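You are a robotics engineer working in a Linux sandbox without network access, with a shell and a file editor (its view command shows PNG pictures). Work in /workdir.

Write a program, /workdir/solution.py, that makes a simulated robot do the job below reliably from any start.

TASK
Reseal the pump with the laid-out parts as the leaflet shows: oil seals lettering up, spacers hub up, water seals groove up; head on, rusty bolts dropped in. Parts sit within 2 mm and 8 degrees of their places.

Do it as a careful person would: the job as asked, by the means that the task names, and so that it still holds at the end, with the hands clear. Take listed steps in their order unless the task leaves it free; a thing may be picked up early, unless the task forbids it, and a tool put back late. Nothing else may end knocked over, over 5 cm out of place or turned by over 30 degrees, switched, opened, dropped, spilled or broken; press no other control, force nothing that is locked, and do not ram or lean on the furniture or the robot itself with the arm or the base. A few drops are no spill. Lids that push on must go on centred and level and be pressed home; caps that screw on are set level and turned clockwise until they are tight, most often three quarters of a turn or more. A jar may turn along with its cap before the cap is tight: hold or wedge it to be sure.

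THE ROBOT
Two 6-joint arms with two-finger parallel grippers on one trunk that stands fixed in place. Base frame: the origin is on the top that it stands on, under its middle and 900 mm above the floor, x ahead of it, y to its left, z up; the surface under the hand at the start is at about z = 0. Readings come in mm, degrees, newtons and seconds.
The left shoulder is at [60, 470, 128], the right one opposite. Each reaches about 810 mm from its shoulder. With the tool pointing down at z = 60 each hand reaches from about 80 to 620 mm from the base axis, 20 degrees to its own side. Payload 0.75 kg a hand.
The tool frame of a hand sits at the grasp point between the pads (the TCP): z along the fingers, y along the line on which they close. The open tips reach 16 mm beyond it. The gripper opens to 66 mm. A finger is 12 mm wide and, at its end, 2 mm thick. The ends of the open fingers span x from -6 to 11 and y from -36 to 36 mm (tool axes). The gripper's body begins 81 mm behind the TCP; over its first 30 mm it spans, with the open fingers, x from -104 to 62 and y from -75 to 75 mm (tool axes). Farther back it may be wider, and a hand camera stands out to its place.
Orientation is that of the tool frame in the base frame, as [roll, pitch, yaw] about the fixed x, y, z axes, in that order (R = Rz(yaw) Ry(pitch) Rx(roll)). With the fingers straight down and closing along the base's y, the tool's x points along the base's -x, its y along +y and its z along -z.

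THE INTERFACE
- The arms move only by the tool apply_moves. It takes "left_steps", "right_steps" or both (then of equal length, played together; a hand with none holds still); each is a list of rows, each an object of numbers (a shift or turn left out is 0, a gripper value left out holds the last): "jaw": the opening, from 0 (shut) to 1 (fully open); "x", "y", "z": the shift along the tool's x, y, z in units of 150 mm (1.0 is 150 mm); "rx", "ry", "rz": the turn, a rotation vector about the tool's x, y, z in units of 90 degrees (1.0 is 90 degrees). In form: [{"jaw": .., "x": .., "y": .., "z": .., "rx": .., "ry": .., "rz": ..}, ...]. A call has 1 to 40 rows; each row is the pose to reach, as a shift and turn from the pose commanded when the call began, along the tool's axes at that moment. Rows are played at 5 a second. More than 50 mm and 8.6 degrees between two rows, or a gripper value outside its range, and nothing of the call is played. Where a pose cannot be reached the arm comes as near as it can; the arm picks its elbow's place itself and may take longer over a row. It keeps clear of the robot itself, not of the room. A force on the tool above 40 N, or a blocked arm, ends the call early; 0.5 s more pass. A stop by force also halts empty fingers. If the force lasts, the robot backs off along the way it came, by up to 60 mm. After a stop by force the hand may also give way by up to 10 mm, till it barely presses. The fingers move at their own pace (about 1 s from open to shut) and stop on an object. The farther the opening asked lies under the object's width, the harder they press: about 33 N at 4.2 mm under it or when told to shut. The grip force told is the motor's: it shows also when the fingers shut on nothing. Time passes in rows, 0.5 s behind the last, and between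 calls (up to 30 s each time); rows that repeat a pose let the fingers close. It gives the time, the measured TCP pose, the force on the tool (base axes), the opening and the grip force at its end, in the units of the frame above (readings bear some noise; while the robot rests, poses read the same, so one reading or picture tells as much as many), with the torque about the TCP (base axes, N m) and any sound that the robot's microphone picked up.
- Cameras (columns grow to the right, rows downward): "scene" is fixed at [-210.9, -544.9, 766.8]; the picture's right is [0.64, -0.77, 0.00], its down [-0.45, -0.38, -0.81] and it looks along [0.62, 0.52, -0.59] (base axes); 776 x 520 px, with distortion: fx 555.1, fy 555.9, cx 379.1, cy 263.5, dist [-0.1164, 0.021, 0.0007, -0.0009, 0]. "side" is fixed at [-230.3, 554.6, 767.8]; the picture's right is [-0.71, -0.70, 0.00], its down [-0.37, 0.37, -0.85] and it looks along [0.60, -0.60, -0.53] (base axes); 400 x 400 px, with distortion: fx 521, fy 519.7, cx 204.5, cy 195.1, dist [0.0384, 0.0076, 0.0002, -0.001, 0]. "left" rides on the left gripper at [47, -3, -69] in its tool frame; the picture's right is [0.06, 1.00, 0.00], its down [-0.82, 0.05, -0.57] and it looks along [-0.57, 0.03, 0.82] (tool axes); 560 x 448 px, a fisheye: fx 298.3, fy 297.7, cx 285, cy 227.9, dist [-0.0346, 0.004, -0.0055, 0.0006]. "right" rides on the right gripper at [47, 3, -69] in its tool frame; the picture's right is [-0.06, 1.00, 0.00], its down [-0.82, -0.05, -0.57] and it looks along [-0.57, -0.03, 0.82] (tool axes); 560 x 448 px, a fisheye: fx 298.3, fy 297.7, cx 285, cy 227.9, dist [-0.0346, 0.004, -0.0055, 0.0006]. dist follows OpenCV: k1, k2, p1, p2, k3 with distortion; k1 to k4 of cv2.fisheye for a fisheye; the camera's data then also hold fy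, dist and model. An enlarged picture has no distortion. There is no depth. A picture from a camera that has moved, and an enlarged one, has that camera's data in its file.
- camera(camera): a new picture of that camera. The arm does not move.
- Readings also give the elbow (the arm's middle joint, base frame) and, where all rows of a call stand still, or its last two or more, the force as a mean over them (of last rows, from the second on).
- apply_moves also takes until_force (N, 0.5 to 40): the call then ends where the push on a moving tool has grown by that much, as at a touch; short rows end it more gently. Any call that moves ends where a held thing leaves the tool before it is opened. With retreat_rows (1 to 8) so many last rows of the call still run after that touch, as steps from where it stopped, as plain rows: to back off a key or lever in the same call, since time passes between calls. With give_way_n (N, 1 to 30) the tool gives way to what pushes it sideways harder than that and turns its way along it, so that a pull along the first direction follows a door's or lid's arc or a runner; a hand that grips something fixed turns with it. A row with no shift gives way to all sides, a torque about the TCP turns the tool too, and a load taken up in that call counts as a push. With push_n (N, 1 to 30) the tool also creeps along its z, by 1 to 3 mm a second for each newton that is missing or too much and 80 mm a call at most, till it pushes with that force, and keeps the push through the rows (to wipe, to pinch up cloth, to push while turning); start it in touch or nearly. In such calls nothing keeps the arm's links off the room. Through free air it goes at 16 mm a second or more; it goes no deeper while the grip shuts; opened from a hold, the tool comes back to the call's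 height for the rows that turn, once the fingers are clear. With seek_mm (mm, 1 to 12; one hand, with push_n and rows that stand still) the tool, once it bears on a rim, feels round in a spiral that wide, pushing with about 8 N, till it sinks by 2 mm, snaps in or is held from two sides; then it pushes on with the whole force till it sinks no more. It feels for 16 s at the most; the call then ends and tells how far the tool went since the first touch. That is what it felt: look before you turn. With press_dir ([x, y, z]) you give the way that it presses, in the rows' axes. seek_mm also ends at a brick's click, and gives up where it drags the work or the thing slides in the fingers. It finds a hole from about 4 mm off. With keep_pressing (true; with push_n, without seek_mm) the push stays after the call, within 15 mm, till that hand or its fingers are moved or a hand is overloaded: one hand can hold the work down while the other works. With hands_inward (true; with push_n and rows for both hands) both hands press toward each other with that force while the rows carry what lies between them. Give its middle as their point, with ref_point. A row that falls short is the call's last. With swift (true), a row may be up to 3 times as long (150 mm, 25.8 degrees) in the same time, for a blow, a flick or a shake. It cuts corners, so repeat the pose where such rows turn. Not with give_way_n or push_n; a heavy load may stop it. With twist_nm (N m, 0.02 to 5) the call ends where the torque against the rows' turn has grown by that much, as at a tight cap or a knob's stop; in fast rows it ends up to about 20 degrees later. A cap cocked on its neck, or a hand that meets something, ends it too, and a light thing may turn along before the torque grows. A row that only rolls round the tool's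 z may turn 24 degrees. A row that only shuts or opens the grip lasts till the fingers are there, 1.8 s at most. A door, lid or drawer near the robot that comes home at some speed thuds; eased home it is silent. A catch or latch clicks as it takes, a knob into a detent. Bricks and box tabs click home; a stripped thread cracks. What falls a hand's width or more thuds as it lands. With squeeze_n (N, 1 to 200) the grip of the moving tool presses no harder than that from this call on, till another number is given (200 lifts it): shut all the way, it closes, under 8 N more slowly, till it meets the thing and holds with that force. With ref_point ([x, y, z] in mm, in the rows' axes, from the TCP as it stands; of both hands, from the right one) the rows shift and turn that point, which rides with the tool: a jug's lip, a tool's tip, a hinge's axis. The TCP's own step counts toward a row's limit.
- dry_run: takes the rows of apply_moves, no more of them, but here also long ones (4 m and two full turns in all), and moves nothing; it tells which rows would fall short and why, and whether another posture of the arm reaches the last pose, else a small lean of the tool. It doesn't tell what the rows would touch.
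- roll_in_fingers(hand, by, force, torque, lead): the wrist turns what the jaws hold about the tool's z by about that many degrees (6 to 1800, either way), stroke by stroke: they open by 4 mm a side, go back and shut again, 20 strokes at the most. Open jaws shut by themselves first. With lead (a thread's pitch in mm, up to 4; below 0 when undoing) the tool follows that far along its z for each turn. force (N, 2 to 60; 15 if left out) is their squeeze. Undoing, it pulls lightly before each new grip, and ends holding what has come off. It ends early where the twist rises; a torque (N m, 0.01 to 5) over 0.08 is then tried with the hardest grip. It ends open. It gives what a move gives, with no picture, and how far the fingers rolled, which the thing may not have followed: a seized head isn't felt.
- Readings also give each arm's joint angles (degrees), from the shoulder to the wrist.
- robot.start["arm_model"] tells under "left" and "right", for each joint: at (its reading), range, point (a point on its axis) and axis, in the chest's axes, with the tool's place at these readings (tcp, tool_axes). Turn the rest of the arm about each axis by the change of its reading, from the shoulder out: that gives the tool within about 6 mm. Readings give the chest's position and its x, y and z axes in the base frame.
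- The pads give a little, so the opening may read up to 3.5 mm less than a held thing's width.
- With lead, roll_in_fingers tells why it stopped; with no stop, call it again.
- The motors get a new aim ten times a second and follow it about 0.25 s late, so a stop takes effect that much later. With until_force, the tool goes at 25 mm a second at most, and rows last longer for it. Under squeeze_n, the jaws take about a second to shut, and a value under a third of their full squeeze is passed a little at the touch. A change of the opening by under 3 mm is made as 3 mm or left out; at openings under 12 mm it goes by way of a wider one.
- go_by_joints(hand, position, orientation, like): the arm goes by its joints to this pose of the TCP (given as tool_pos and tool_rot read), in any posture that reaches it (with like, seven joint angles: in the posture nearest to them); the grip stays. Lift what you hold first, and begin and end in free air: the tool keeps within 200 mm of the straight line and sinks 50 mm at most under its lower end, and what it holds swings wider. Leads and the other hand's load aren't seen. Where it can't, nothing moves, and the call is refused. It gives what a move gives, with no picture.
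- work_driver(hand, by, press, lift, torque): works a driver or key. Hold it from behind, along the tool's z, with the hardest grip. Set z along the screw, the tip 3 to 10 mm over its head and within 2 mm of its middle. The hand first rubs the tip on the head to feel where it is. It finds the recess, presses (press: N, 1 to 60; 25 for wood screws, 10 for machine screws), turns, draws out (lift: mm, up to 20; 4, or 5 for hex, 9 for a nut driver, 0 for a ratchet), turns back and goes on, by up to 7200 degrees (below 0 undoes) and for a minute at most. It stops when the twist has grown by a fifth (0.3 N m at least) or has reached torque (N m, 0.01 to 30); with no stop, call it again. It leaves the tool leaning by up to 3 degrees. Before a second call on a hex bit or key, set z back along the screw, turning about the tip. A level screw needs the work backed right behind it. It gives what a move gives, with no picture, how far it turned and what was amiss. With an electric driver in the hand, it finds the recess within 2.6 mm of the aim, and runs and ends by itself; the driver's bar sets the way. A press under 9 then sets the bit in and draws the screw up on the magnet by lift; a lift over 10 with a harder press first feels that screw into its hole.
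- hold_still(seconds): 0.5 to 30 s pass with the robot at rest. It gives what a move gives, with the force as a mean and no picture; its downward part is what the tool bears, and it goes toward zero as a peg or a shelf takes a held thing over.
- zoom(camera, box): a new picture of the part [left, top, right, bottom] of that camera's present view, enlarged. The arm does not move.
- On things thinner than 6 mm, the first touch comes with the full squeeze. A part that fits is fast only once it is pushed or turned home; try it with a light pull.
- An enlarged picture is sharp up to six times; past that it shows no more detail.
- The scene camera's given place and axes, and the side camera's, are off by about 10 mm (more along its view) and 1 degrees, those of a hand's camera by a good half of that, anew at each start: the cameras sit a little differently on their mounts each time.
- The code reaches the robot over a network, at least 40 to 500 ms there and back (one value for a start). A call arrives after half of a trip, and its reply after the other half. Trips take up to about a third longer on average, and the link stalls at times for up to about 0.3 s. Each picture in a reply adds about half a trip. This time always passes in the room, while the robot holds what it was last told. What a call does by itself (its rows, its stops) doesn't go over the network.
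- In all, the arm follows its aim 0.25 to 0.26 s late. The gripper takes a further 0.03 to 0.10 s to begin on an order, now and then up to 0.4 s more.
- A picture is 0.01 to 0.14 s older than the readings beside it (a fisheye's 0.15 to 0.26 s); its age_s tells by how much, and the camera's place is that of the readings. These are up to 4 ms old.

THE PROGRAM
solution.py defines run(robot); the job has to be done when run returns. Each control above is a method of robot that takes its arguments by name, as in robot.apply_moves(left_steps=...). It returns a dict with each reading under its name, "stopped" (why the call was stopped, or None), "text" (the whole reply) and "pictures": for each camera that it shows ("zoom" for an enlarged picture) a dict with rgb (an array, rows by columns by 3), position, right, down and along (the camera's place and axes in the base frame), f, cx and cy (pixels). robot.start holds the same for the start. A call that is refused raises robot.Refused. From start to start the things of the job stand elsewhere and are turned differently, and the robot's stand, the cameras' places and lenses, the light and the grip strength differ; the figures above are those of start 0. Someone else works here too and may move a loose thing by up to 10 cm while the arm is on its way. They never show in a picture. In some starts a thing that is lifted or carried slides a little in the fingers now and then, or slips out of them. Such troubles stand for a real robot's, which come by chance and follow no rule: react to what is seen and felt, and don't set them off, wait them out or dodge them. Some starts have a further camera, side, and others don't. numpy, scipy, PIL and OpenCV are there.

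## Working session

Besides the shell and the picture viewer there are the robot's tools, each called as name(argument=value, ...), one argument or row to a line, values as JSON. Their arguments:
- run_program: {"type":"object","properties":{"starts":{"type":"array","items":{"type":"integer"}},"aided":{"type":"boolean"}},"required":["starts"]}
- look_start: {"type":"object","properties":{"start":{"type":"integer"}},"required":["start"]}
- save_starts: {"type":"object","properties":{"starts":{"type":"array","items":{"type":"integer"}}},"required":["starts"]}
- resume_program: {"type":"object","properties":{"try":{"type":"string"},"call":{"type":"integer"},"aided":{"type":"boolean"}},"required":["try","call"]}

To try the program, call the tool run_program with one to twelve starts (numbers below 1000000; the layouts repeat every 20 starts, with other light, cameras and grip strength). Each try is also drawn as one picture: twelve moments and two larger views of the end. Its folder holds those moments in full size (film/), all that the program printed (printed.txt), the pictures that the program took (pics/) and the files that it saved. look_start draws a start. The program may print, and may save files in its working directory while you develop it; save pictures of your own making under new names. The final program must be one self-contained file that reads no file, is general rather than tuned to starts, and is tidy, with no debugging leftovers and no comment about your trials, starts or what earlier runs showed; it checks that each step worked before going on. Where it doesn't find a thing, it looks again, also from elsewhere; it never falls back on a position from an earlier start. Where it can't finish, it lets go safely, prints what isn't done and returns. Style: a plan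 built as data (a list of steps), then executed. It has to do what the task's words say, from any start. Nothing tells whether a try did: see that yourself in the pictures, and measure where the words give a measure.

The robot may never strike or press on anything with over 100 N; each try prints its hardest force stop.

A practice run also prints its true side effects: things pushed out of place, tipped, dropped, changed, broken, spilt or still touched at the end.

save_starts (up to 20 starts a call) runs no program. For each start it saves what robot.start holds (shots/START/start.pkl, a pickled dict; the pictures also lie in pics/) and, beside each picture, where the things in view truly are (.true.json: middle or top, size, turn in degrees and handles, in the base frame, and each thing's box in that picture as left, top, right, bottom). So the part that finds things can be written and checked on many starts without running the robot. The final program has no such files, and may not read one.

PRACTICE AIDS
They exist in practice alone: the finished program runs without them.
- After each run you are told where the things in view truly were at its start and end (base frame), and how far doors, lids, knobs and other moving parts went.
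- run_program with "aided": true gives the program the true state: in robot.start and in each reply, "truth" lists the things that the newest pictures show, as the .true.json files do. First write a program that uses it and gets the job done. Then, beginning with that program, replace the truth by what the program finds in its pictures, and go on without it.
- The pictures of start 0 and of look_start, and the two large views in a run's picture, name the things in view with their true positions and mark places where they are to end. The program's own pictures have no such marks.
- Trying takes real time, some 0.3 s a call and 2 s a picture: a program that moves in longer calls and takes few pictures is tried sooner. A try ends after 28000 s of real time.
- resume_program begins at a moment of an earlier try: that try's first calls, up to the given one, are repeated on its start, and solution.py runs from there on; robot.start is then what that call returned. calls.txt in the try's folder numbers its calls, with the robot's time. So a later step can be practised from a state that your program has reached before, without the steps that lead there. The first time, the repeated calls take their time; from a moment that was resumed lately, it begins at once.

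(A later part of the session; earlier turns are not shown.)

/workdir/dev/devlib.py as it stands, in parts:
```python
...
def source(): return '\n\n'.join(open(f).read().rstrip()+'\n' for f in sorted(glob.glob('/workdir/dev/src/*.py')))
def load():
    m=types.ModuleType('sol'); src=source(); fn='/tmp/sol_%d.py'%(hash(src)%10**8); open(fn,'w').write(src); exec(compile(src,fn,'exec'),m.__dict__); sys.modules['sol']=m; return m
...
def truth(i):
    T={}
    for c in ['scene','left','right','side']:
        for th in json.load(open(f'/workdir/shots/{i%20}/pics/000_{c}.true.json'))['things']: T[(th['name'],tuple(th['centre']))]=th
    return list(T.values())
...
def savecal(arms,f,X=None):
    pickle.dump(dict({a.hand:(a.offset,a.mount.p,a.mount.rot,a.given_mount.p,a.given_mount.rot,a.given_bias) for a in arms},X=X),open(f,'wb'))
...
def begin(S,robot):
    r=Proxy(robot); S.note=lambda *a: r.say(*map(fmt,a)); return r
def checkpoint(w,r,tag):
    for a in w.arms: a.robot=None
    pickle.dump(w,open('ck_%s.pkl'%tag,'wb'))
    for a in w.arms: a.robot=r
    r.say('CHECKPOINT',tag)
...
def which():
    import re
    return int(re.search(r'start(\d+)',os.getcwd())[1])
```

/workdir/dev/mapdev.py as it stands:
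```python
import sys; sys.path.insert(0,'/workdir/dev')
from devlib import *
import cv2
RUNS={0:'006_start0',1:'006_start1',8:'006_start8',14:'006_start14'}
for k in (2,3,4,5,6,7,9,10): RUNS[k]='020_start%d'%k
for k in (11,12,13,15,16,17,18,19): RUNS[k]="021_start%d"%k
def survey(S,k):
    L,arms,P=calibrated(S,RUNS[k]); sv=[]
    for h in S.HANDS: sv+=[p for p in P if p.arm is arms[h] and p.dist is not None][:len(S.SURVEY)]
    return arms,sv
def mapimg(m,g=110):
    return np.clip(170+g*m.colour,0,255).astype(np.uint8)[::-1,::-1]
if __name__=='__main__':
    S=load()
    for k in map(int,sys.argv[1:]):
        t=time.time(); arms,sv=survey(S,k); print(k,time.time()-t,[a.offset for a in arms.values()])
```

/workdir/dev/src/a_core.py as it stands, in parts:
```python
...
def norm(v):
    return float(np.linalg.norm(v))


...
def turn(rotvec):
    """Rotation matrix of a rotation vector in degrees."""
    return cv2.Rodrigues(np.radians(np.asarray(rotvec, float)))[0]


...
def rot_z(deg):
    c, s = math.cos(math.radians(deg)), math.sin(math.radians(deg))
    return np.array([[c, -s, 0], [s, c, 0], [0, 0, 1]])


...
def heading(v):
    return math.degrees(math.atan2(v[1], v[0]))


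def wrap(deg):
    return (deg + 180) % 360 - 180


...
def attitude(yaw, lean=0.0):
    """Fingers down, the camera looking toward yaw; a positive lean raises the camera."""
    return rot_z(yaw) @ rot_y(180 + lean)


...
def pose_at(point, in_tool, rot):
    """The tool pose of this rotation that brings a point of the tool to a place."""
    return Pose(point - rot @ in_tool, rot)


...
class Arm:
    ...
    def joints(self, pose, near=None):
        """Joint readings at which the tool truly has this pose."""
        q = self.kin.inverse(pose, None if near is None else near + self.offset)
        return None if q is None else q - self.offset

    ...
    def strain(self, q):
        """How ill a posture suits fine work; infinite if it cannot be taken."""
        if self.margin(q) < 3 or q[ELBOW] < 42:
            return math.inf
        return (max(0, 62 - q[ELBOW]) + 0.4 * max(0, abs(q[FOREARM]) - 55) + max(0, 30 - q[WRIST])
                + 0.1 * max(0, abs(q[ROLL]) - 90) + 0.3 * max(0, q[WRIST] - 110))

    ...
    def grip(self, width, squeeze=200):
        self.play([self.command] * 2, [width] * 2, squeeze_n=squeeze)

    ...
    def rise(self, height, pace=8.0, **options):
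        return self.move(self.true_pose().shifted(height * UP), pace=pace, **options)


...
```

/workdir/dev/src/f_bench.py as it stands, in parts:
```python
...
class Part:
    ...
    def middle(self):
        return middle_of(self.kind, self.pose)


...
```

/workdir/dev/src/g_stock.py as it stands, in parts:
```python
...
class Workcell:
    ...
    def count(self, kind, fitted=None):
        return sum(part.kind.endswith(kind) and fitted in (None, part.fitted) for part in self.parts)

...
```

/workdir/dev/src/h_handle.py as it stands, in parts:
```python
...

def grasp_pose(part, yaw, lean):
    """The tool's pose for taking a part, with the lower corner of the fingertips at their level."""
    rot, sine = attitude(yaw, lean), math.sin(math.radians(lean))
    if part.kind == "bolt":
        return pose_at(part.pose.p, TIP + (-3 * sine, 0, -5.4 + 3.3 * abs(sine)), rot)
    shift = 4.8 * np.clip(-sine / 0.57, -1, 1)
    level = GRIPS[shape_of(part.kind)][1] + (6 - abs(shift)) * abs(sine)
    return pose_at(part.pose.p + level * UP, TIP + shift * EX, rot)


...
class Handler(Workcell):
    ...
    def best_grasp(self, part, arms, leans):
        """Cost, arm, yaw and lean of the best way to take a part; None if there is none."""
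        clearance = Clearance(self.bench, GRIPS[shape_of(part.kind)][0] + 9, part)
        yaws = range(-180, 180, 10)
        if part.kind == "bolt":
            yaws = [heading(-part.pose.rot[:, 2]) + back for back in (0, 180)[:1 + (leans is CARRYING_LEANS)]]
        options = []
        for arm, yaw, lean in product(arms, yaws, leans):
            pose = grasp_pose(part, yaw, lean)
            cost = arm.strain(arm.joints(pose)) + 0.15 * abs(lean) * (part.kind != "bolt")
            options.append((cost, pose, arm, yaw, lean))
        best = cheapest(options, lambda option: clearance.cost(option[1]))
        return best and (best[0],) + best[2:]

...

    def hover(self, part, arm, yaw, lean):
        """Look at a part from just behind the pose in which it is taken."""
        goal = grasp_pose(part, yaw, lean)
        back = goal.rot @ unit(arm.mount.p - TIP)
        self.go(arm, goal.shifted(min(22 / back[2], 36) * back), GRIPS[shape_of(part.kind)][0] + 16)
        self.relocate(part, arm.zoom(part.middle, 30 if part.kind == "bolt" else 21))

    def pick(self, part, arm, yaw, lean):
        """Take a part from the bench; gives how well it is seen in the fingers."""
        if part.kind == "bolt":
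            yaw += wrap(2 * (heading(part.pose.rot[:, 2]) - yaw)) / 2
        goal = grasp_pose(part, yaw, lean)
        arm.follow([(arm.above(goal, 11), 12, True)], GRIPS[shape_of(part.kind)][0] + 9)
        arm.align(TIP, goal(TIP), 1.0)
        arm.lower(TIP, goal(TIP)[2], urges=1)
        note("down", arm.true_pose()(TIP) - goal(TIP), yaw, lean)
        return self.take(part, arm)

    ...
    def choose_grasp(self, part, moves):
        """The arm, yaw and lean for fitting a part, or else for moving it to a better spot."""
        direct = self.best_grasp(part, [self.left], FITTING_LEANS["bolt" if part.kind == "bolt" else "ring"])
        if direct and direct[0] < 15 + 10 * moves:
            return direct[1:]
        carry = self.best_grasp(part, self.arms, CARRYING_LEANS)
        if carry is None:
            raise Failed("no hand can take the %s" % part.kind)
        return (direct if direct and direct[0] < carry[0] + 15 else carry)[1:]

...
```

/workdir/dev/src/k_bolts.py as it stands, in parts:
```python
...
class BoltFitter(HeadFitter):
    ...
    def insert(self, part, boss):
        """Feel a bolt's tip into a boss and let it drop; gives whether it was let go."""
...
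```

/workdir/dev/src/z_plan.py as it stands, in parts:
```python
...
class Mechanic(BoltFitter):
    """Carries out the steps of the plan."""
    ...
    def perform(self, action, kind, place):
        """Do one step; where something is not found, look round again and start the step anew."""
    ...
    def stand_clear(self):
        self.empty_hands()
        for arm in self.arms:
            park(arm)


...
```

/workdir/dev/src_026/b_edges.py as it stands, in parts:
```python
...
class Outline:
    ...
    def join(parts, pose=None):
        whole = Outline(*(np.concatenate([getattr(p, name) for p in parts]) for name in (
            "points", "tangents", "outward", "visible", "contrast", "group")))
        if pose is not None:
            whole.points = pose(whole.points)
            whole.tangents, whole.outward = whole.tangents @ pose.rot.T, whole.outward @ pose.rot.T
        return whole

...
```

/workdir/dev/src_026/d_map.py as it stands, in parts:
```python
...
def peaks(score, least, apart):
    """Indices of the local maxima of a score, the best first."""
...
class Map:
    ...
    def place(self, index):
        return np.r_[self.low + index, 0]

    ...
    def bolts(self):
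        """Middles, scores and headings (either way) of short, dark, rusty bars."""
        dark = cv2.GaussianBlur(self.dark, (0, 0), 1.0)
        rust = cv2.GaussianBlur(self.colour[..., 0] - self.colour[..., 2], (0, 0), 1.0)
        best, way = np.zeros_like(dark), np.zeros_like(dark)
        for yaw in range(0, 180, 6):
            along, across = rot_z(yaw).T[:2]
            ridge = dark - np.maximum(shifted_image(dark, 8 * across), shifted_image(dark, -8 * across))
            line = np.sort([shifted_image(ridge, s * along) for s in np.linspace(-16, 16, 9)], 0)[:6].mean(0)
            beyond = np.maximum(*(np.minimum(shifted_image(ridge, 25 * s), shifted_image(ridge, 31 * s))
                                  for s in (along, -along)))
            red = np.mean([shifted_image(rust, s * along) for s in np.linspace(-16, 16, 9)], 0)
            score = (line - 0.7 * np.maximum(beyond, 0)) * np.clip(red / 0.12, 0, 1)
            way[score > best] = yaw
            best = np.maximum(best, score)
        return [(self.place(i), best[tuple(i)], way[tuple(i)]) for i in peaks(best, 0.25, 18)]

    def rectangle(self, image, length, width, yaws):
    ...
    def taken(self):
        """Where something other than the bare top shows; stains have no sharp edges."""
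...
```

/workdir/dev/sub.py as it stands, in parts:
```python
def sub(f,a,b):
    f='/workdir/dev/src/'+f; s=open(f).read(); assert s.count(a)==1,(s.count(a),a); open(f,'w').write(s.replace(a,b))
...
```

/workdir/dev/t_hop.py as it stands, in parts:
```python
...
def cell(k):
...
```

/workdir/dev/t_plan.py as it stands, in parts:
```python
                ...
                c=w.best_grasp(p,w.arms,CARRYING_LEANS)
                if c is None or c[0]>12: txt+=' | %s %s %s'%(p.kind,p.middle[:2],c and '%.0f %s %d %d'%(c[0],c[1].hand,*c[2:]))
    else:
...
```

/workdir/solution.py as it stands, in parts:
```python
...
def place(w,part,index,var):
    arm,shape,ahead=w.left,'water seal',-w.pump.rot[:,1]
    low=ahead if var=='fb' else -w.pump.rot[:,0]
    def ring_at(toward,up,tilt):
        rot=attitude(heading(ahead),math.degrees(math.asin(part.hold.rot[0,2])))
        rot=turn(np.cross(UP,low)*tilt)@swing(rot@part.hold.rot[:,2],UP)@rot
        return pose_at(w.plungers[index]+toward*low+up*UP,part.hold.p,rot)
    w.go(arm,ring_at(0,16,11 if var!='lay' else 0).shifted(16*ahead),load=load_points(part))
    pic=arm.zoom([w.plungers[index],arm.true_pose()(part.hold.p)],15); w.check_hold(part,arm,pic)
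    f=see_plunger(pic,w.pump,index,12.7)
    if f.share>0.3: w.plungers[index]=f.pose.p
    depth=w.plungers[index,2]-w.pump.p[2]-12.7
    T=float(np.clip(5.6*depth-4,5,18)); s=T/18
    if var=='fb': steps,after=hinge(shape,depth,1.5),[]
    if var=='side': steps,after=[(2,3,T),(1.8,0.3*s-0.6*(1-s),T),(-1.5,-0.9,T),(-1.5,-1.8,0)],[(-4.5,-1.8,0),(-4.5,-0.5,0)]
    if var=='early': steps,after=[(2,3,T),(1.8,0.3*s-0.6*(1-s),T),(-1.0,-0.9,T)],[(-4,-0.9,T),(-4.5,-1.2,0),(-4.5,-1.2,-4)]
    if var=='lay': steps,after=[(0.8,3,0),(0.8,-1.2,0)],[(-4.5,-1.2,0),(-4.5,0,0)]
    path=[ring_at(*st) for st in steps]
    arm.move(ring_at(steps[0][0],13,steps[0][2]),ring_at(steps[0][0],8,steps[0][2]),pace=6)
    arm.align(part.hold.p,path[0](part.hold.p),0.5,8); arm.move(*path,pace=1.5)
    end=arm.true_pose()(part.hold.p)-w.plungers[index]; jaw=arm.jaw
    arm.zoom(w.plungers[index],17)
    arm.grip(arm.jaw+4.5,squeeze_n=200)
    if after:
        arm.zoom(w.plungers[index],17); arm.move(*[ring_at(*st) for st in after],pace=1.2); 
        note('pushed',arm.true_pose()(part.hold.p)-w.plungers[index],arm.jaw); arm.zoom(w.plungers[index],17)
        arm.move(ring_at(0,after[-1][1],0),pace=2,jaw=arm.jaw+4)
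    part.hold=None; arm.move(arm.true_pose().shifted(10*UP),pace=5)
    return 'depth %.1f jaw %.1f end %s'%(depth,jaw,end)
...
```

View /tmp/m.png

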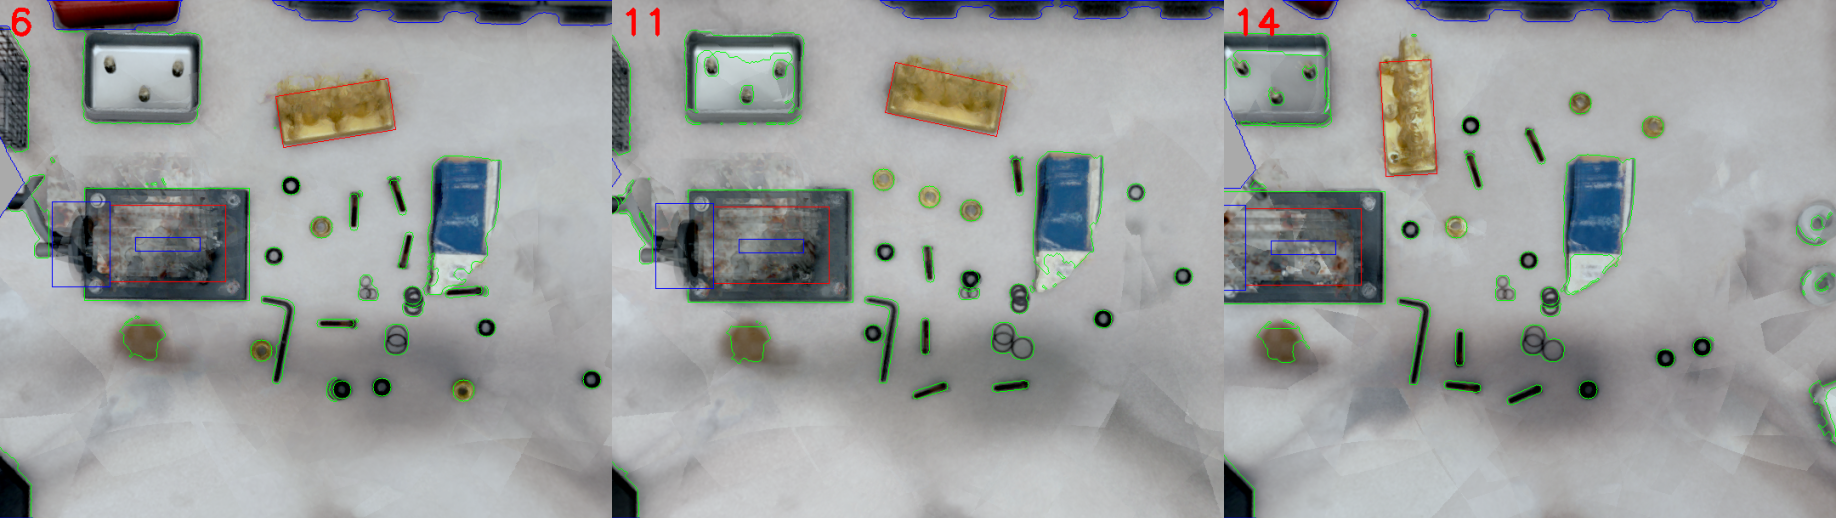

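```bash
cd /workdir/dev; cat sub.py; python - <<'E'
from sub import *
sub('d_map','''        return [(self.place(i), best[tuple(i)], way[tuple(i)]) for i in peaks(best, 0.25, 18)]
''','''        return [(self.place(i), best[tuple(i)], self.thick_end(i, way[tuple(i)])) for i in peaks(best, 0.25, 18)]

    def thick_end(self, index, yaw):
        """Of a heading and its opposite, the one toward which a bar ends thicker."""
        def thickness(way):
            flanks = [index + rot_z(way)[:2, :2] @ spot for spot in product(range(12, 22), (-5, -4, 4, 5))]
            return ndimage.map_coordinates(self.dark, np.transpose(flanks), order=1).sum()

        return max(yaw, yaw + 180, key=thickness)
''')
sub('d_map','"""Middles, scores and headings (either way) of short, dark, rusty bars."""','"""Middles, scores and headings of short, dark, rusty bars."""')
sub('h_handle','''def grasp_pose(part, yaw, lean):''','''def grasp_pose(part, yaw, lean, roll=0.0):''')
sub('h_handle','''    rot, sine = attitude(yaw, lean), math.sin(math.radians(lean))
    if part.kind == "bolt":
        return pose_at(part.pose.p, TIP''','''    rot, sine = turn(roll * rot_z(yaw)[:, 0]) @ attitude(yaw, lean), math.sin(math.radians(lean))
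    if part.kind == "bolt":
        return pose_at(part.pose.p + 0.1 * abs(roll) * UP, TIP''')
sub('h_handle','''        """Cost, arm, yaw and lean of the best way to take a part; None if there is none."""''','''        """Cost, arm, yaw, lean and roll of the best way to take a part; None if there is none."""''')
sub('h_handle','''        yaws = range(-180, 180, 10)
        if part.kind == "bolt":
            yaws = [heading(-part.pose.rot[:, 2]) + back for back in (0, 180)[:1 + (leans is CARRYING_LEANS)]]
        options = []
        for arm, yaw, lean in product(arms, yaws, leans):
            pose = grasp_pose(part, yaw, lean)
            cost = arm.strain(arm.joints(pose)) + 0.15 * abs(lean) * (part.kind != "bolt")
            options.append((cost, pose, arm, yaw, lean))''','''        yaws, rolls = range(-180, 180, 10), [0]
        if part.kind == "bolt":
            yaws = [heading(-part.pose.rot[:, 2])]
            if leans is CARRYING_LEANS:
                yaws, rolls, leans = yaws + [yaws[0] + 180], range(-18, 19, 6), range(-45, 31, 5)
        options = []
        for arm, yaw, lean, roll in product(arms, yaws, leans, rolls):
            pose = grasp_pose(part, yaw, lean, roll)
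            cost = arm.strain(arm.joints(pose)) + 0.1 * abs(lean) * (leans is not FITTING_LEANS["bolt"]) + 0.7 * abs(roll)
            options.append((cost, pose, arm, yaw, lean, roll))''')
sub('h_handle','''    def hover(self, part, arm, yaw, lean):
        """Look at a part from just behind the pose in which it is taken."""
        goal = grasp_pose(part, yaw, lean)''','''    def hover(self, part, arm, *angles):
        """Look at a part from just behind the pose in which it is taken."""
        goal = grasp_pose(part, *angles)''')
sub('h_handle','''    def pick(self, part, arm, yaw, lean):''','''    def pick(self, part, arm, yaw, lean, roll):''')
sub('h_handle','''        goal = grasp_pose(part, yaw, lean)
        arm.follow''','''        goal = grasp_pose(part, yaw, lean, roll)
        arm.follow''')
sub('h_handle','''"""The arm, yaw and lean for fitting a part, or else for moving it to a better spot."""''','''"""The arm and its angles for fitting a part, or else for moving it to a better spot."""''')
sub('h_handle','goal(TIP), yaw, lean)','goal(TIP), arm.hand, yaw, lean, roll)')
E
sed -i "s/%s %d %d'%(c\[0\]/%s %d %d %d'%(c[0]/" t_plan.py; python t_plan.py rings; python - <<'E'
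import sys; sys.path.insert(0,'/workdir/dev')
from t_hop import *
print([t for t in truth(0) if 'bolt' in t['name']][0])
E
```

```text
def sub(f,a,b):
    f='/workdir/dev/src/'+f; s=open(f).read(); assert s.count(a)==1,(s.count(a),a); open(f,'w').write(s.replace(a,b))
def redef(f,name,text):
    """replace a def (function or method) by new text"""
    import re
    f='/workdir/dev/src/'+f; L=open(f).read().split('\n')
    i=[k for k,l in enumerate(L) if re.match(r'\s*def %s\('%name,l)]; assert len(i)==1,(name,i); i=i[0]
    ind=len(L[i])-len(L[i].lstrip()); j=i+1
    while j<len(L) and (not L[j].strip() or len(L[j])-len(L[j].lstrip())>ind): j+=1
    while not L[j-1].strip(): j-=1
    open(f,'w').write('\n'.join(L[:i]+(text.strip('\n').split('\n') if text.strip() else [])+L[j+(not text.strip()):]))
0  0.4s
1  0.4s
{'name': 'rusty bolt', 'centre': [423.0, -32.0, 4.0], 'size': [10.0, 10.0, 40.0], 'yaw': -19.0, 'tilt': 87, 'foot_top_z': [-2.0, 10.0], 'box': [176, 273, 187, 288]}Traceback (most recent call last):
  File "<stdin>", line 2, in <module>
  File "/workdir/dev/sub.py", line 2, in sub
    f='/workdir/dev/src/'+f; s=open(f).read(); assert s.count(a)==1,(s.count(a),a); open(f,'w').write(s.replace(a,b))
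                               ~~~~^^^
FileNotFoundError: [Errno 2] No such file or directory: '/workdir/dev/src/d_map'
Traceback (most recent call last):
  File "/workdir/dev/t_plan.py", line 16, in <module>
    if c is None or c[0]>12: txt+=' | %s %s %s'%(p.kind,p.middle[:2],c and '%.0f %s %d %d %d'%(c[0],c[1].hand,*c[2:]))
                                                                           ~~~~~~~~~~~~~~~~~~^~~~~~~~~~~~~~~~~~~~~~~~
TypeError: not enough arguments for format string
```

```bash
cd /workdir/dev; sed -i "s#f='/workdir/dev/src/'+f;#f='/workdir/dev/src/'+f.replace('.py','')+'.py';#" sub.py; python - <<'E'
from sub import *
sub('d_map','''        return [(self.place(i), best[tuple(i)], way[tuple(i)]) for i in peaks(best, 0.25, 18)]
''','''        return [(self.place(i), best[tuple(i)], self.thick_end(i, way[tuple(i)])) for i in peaks(best, 0.25, 18)]

    def thick_end(self, index, yaw):
        """Of a heading and its opposite, the one toward which a bar ends thicker."""
        def thickness(way):
            flanks = [index + rot_z(way)[:2, :2] @ spot for spot in product(range(12, 22), (-5, -4, 4, 5))]
            return ndimage.map_coordinates(self.dark, np.transpose(flanks), order=1).sum()

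        return max(yaw, yaw + 180, key=thickness)
''')
sub('d_map','"""Middles, scores and headings (either way) of short, dark, rusty bars."""','"""Middles, scores and headings of short, dark, rusty bars."""')
sub('h_handle','''def grasp_pose(part, yaw, lean):''','''def grasp_pose(part, yaw, lean, roll=0.0):''')
sub('h_handle','''    rot, sine = attitude(yaw, lean), math.sin(math.radians(lean))
    if part.kind == "bolt":
        return pose_at(part.pose.p, TIP''','''    rot, sine = turn(roll * rot_z(yaw)[:, 0]) @ attitude(yaw, lean), math.sin(math.radians(lean))
    if part.kind == "bolt":
        return pose_at(part.pose.p + 0.1 * abs(roll) * UP, TIP''')
sub('h_handle','''        """Cost, arm, yaw and lean of the best way to take a part; None if there is none."""''','''        """Cost, arm, yaw, lean and roll of the best way to take a part; None if there is none."""''')
sub('h_handle','''        yaws = range(-180, 180, 10)
        if part.kind == "bolt":
            yaws = [heading(-part.pose.rot[:, 2]) + back for back in (0, 180)[:1 + (leans is CARRYING_LEANS)]]
        options = []
        for arm, yaw, lean in product(arms, yaws, leans):
            pose = grasp_pose(part, yaw, lean)
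            cost = arm.strain(arm.joints(pose)) + 0.15 * abs(lean) * (part.kind != "bolt")
            options.append((cost, pose, arm, yaw, lean))''','''        yaws, rolls = range(-180, 180, 10), [0]
        if part.kind == "bolt":
            yaws = [heading(-part.pose.rot[:, 2])]
            if leans is CARRYING_LEANS:
                yaws, rolls, leans = yaws + [yaws[0] + 180], range(-18, 19, 6), range(-45, 31, 5)
        options = []
        for arm, yaw, lean, roll in product(arms, yaws, leans, rolls):
            pose = grasp_pose(part, yaw, lean, roll)
            cost = arm.strain(arm.joints(pose)) + 0.12 * abs(lean) * (leans is not FITTING_LEANS["bolt"]) + 0.7 * abs(roll)
            options.append((cost, pose, arm, yaw, lean, roll))''')
sub('h_handle','''    def hover(self, part, arm, yaw, lean):
        """Look at a part from just behind the pose in which it is taken."""
        goal = grasp_pose(part, yaw, lean)''','''    def hover(self, part, arm, *angles):
        """Look at a part from just behind the pose in which it is taken."""
        goal = grasp_pose(part, *angles)''')
sub('h_handle','''    def pick(self, part, arm, yaw, lean):''','''    def pick(self, part, arm, yaw, lean, roll):''')
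sub('h_handle','''        goal = grasp_pose(part, yaw, lean)
        arm.follow''','''        goal = grasp_pose(part, yaw, lean, roll)
        arm.follow''')
sub('h_handle','''"""The arm, yaw and lean for fitting a part, or else for moving it to a better spot."""''','''"""The arm and its angles for fitting a part, or else for moving it to a better spot."""''')
sub('h_handle','goal(TIP), yaw, lean)','goal(TIP), arm.hand, yaw, lean, roll)')
E
python t_plan.py rings; python - <<'E'
import sys; sys.path.insert(0,'/workdir/dev')
from t_hop import *
for k in range(20):
    w=cell(k); T=[t for t in truth(k) if 'bolt' in t['name']]; s=''
    for p in w.parts:
        if p.kind=='bolt':
            t=min(T,key=lambda t:norm(np.array(t['centre'][:2])-p.middle[:2])); s+=' %4d'%wrap(heading(p.pose.rot[:,2])-t['yaw'])
    print(k,s)
E
```

```text
0  0.5s
1  0.6s
2  | oil seal [359. -77.] 15 right 50 -25 0 | bolt [427.  -1.] 19 left 330 -30 -12 0.7s
3  | bolt [402. -42.] 16 right 12 -25 -6 0.5s
4  0.7s
5  0.6s
6  | bolt [430. -17.] 16 left 0 -40 -6 0.6s
7  | bolt [469. -51.] 12 right 23 -30 0 0.6s
8  | oil seal [554.   1.] 14 right 40 -35 0 | bolt [332. 111.] 12 left 354 -30 0 | bolt [496.  19.] 14 left 12 -35 -12 | bolt [225. 113.] 15 left 270 0 -18 0.6s
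9  | bolt [407. -46.] 16 right 156 30 0 0.6s
10  0.6s
11  0.6s
12  | bolt [480.  22.] 31 left 348 -20 -18 0.6s
13  | bolt [458.  32.] 13 left 330 -35 0 0.6s
14  | bolt [507.  33.] 16 left -156 30 18 0.6s
15  | oil seal [347. -79.] 24 left -100 -35 0 0.7s
16  0.6s
17  0.6s
18  | oil seal [555.   3.] 16 right 40 -35 0 0.6s
19  0.6s
0     1    0   -1    0    3
1    -1   -2    2   -2    1
2     0    2   -1   -2    0
3    -1    4   -3    3    0
4     0    5    0   -3   -2
5     2    2   -4    0    3
6    -2    2    0    1    0
7     2   -2   -1    0   -2
8    -4    0    0   -2    3
9     0   -2    0    2   -2
10     2    2    2    3    3
11    -1    2   -2   -3    2
12     1    1   -4   -8   -1
13     1   -1   -4    1    2
14    -1    1    1    0    0
15     1    3   -2    1   -3
16    -1    2   -2    4    3
17    -1   -4    2    2    0
18     1   -1   -3   -1   -1
19    -1   -2    3    0    1
```

```bash
cd /workdir/dev; cat > exp10.py <<'E'
import sys; sys.path.insert(0,'/workdir/dev')
from devlib import *
import resource, traceback
S=load()
from sol import *
note=lambda *a: S.note(*a)
CAP=42*60
def steps_for(k):
    return PLAN[9:] if k in SHORT else PLAN
SHORT=(20,33,36)
def run(robot):
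    t0=time.time(); r=begin(S,robot); w=S.Mechanic(r); done=[]
    open('src.py','w').write(source())
    try:
        for n,step in enumerate(steps_for(which())):
            if time.time()-t0>CAP: note('TIME CAP'); break
            note('=== STEP',step[1],step[2],'t %.0f real %.0f cpu %.0f'%(w.left.reading['time'],time.time()-t0,time.process_time()))
            try: w.perform(*step); done.append('.')
            except Exception as e:
                note('FAILED',repr(e)); done.append('X')
                if not isinstance(e,S.Failed): note(traceback.format_exc())
                if w.pump is None or step[1]=='head' or done.count('X')>2: break
                w.active.load=0; w.active.grip(40); w.active.rise(25)
                for p in w.parts: p.hold=None
            if n==0: savecal(w.arms,'cal.pkl')
            if (step[1],step[2]) in (('water seal',2),('head',0)): checkpoint(w,r,step[1][0])
        w.stand_clear()
    except Exception: note(traceback.format_exc())
    print(''.join(done),'calls',r.n,'real %.0f cpu %.0f rss %d'%(time.time()-t0,time.process_time(),resource.getrusage(0).ru_maxrss/1024))
E
cp exp10.py ../solution.py; free -m
```

```text
               total        used        free      shared  buff/cache   available
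Mem:            3984         334        3234          13         649        3649
Swap:              0           0           0
```

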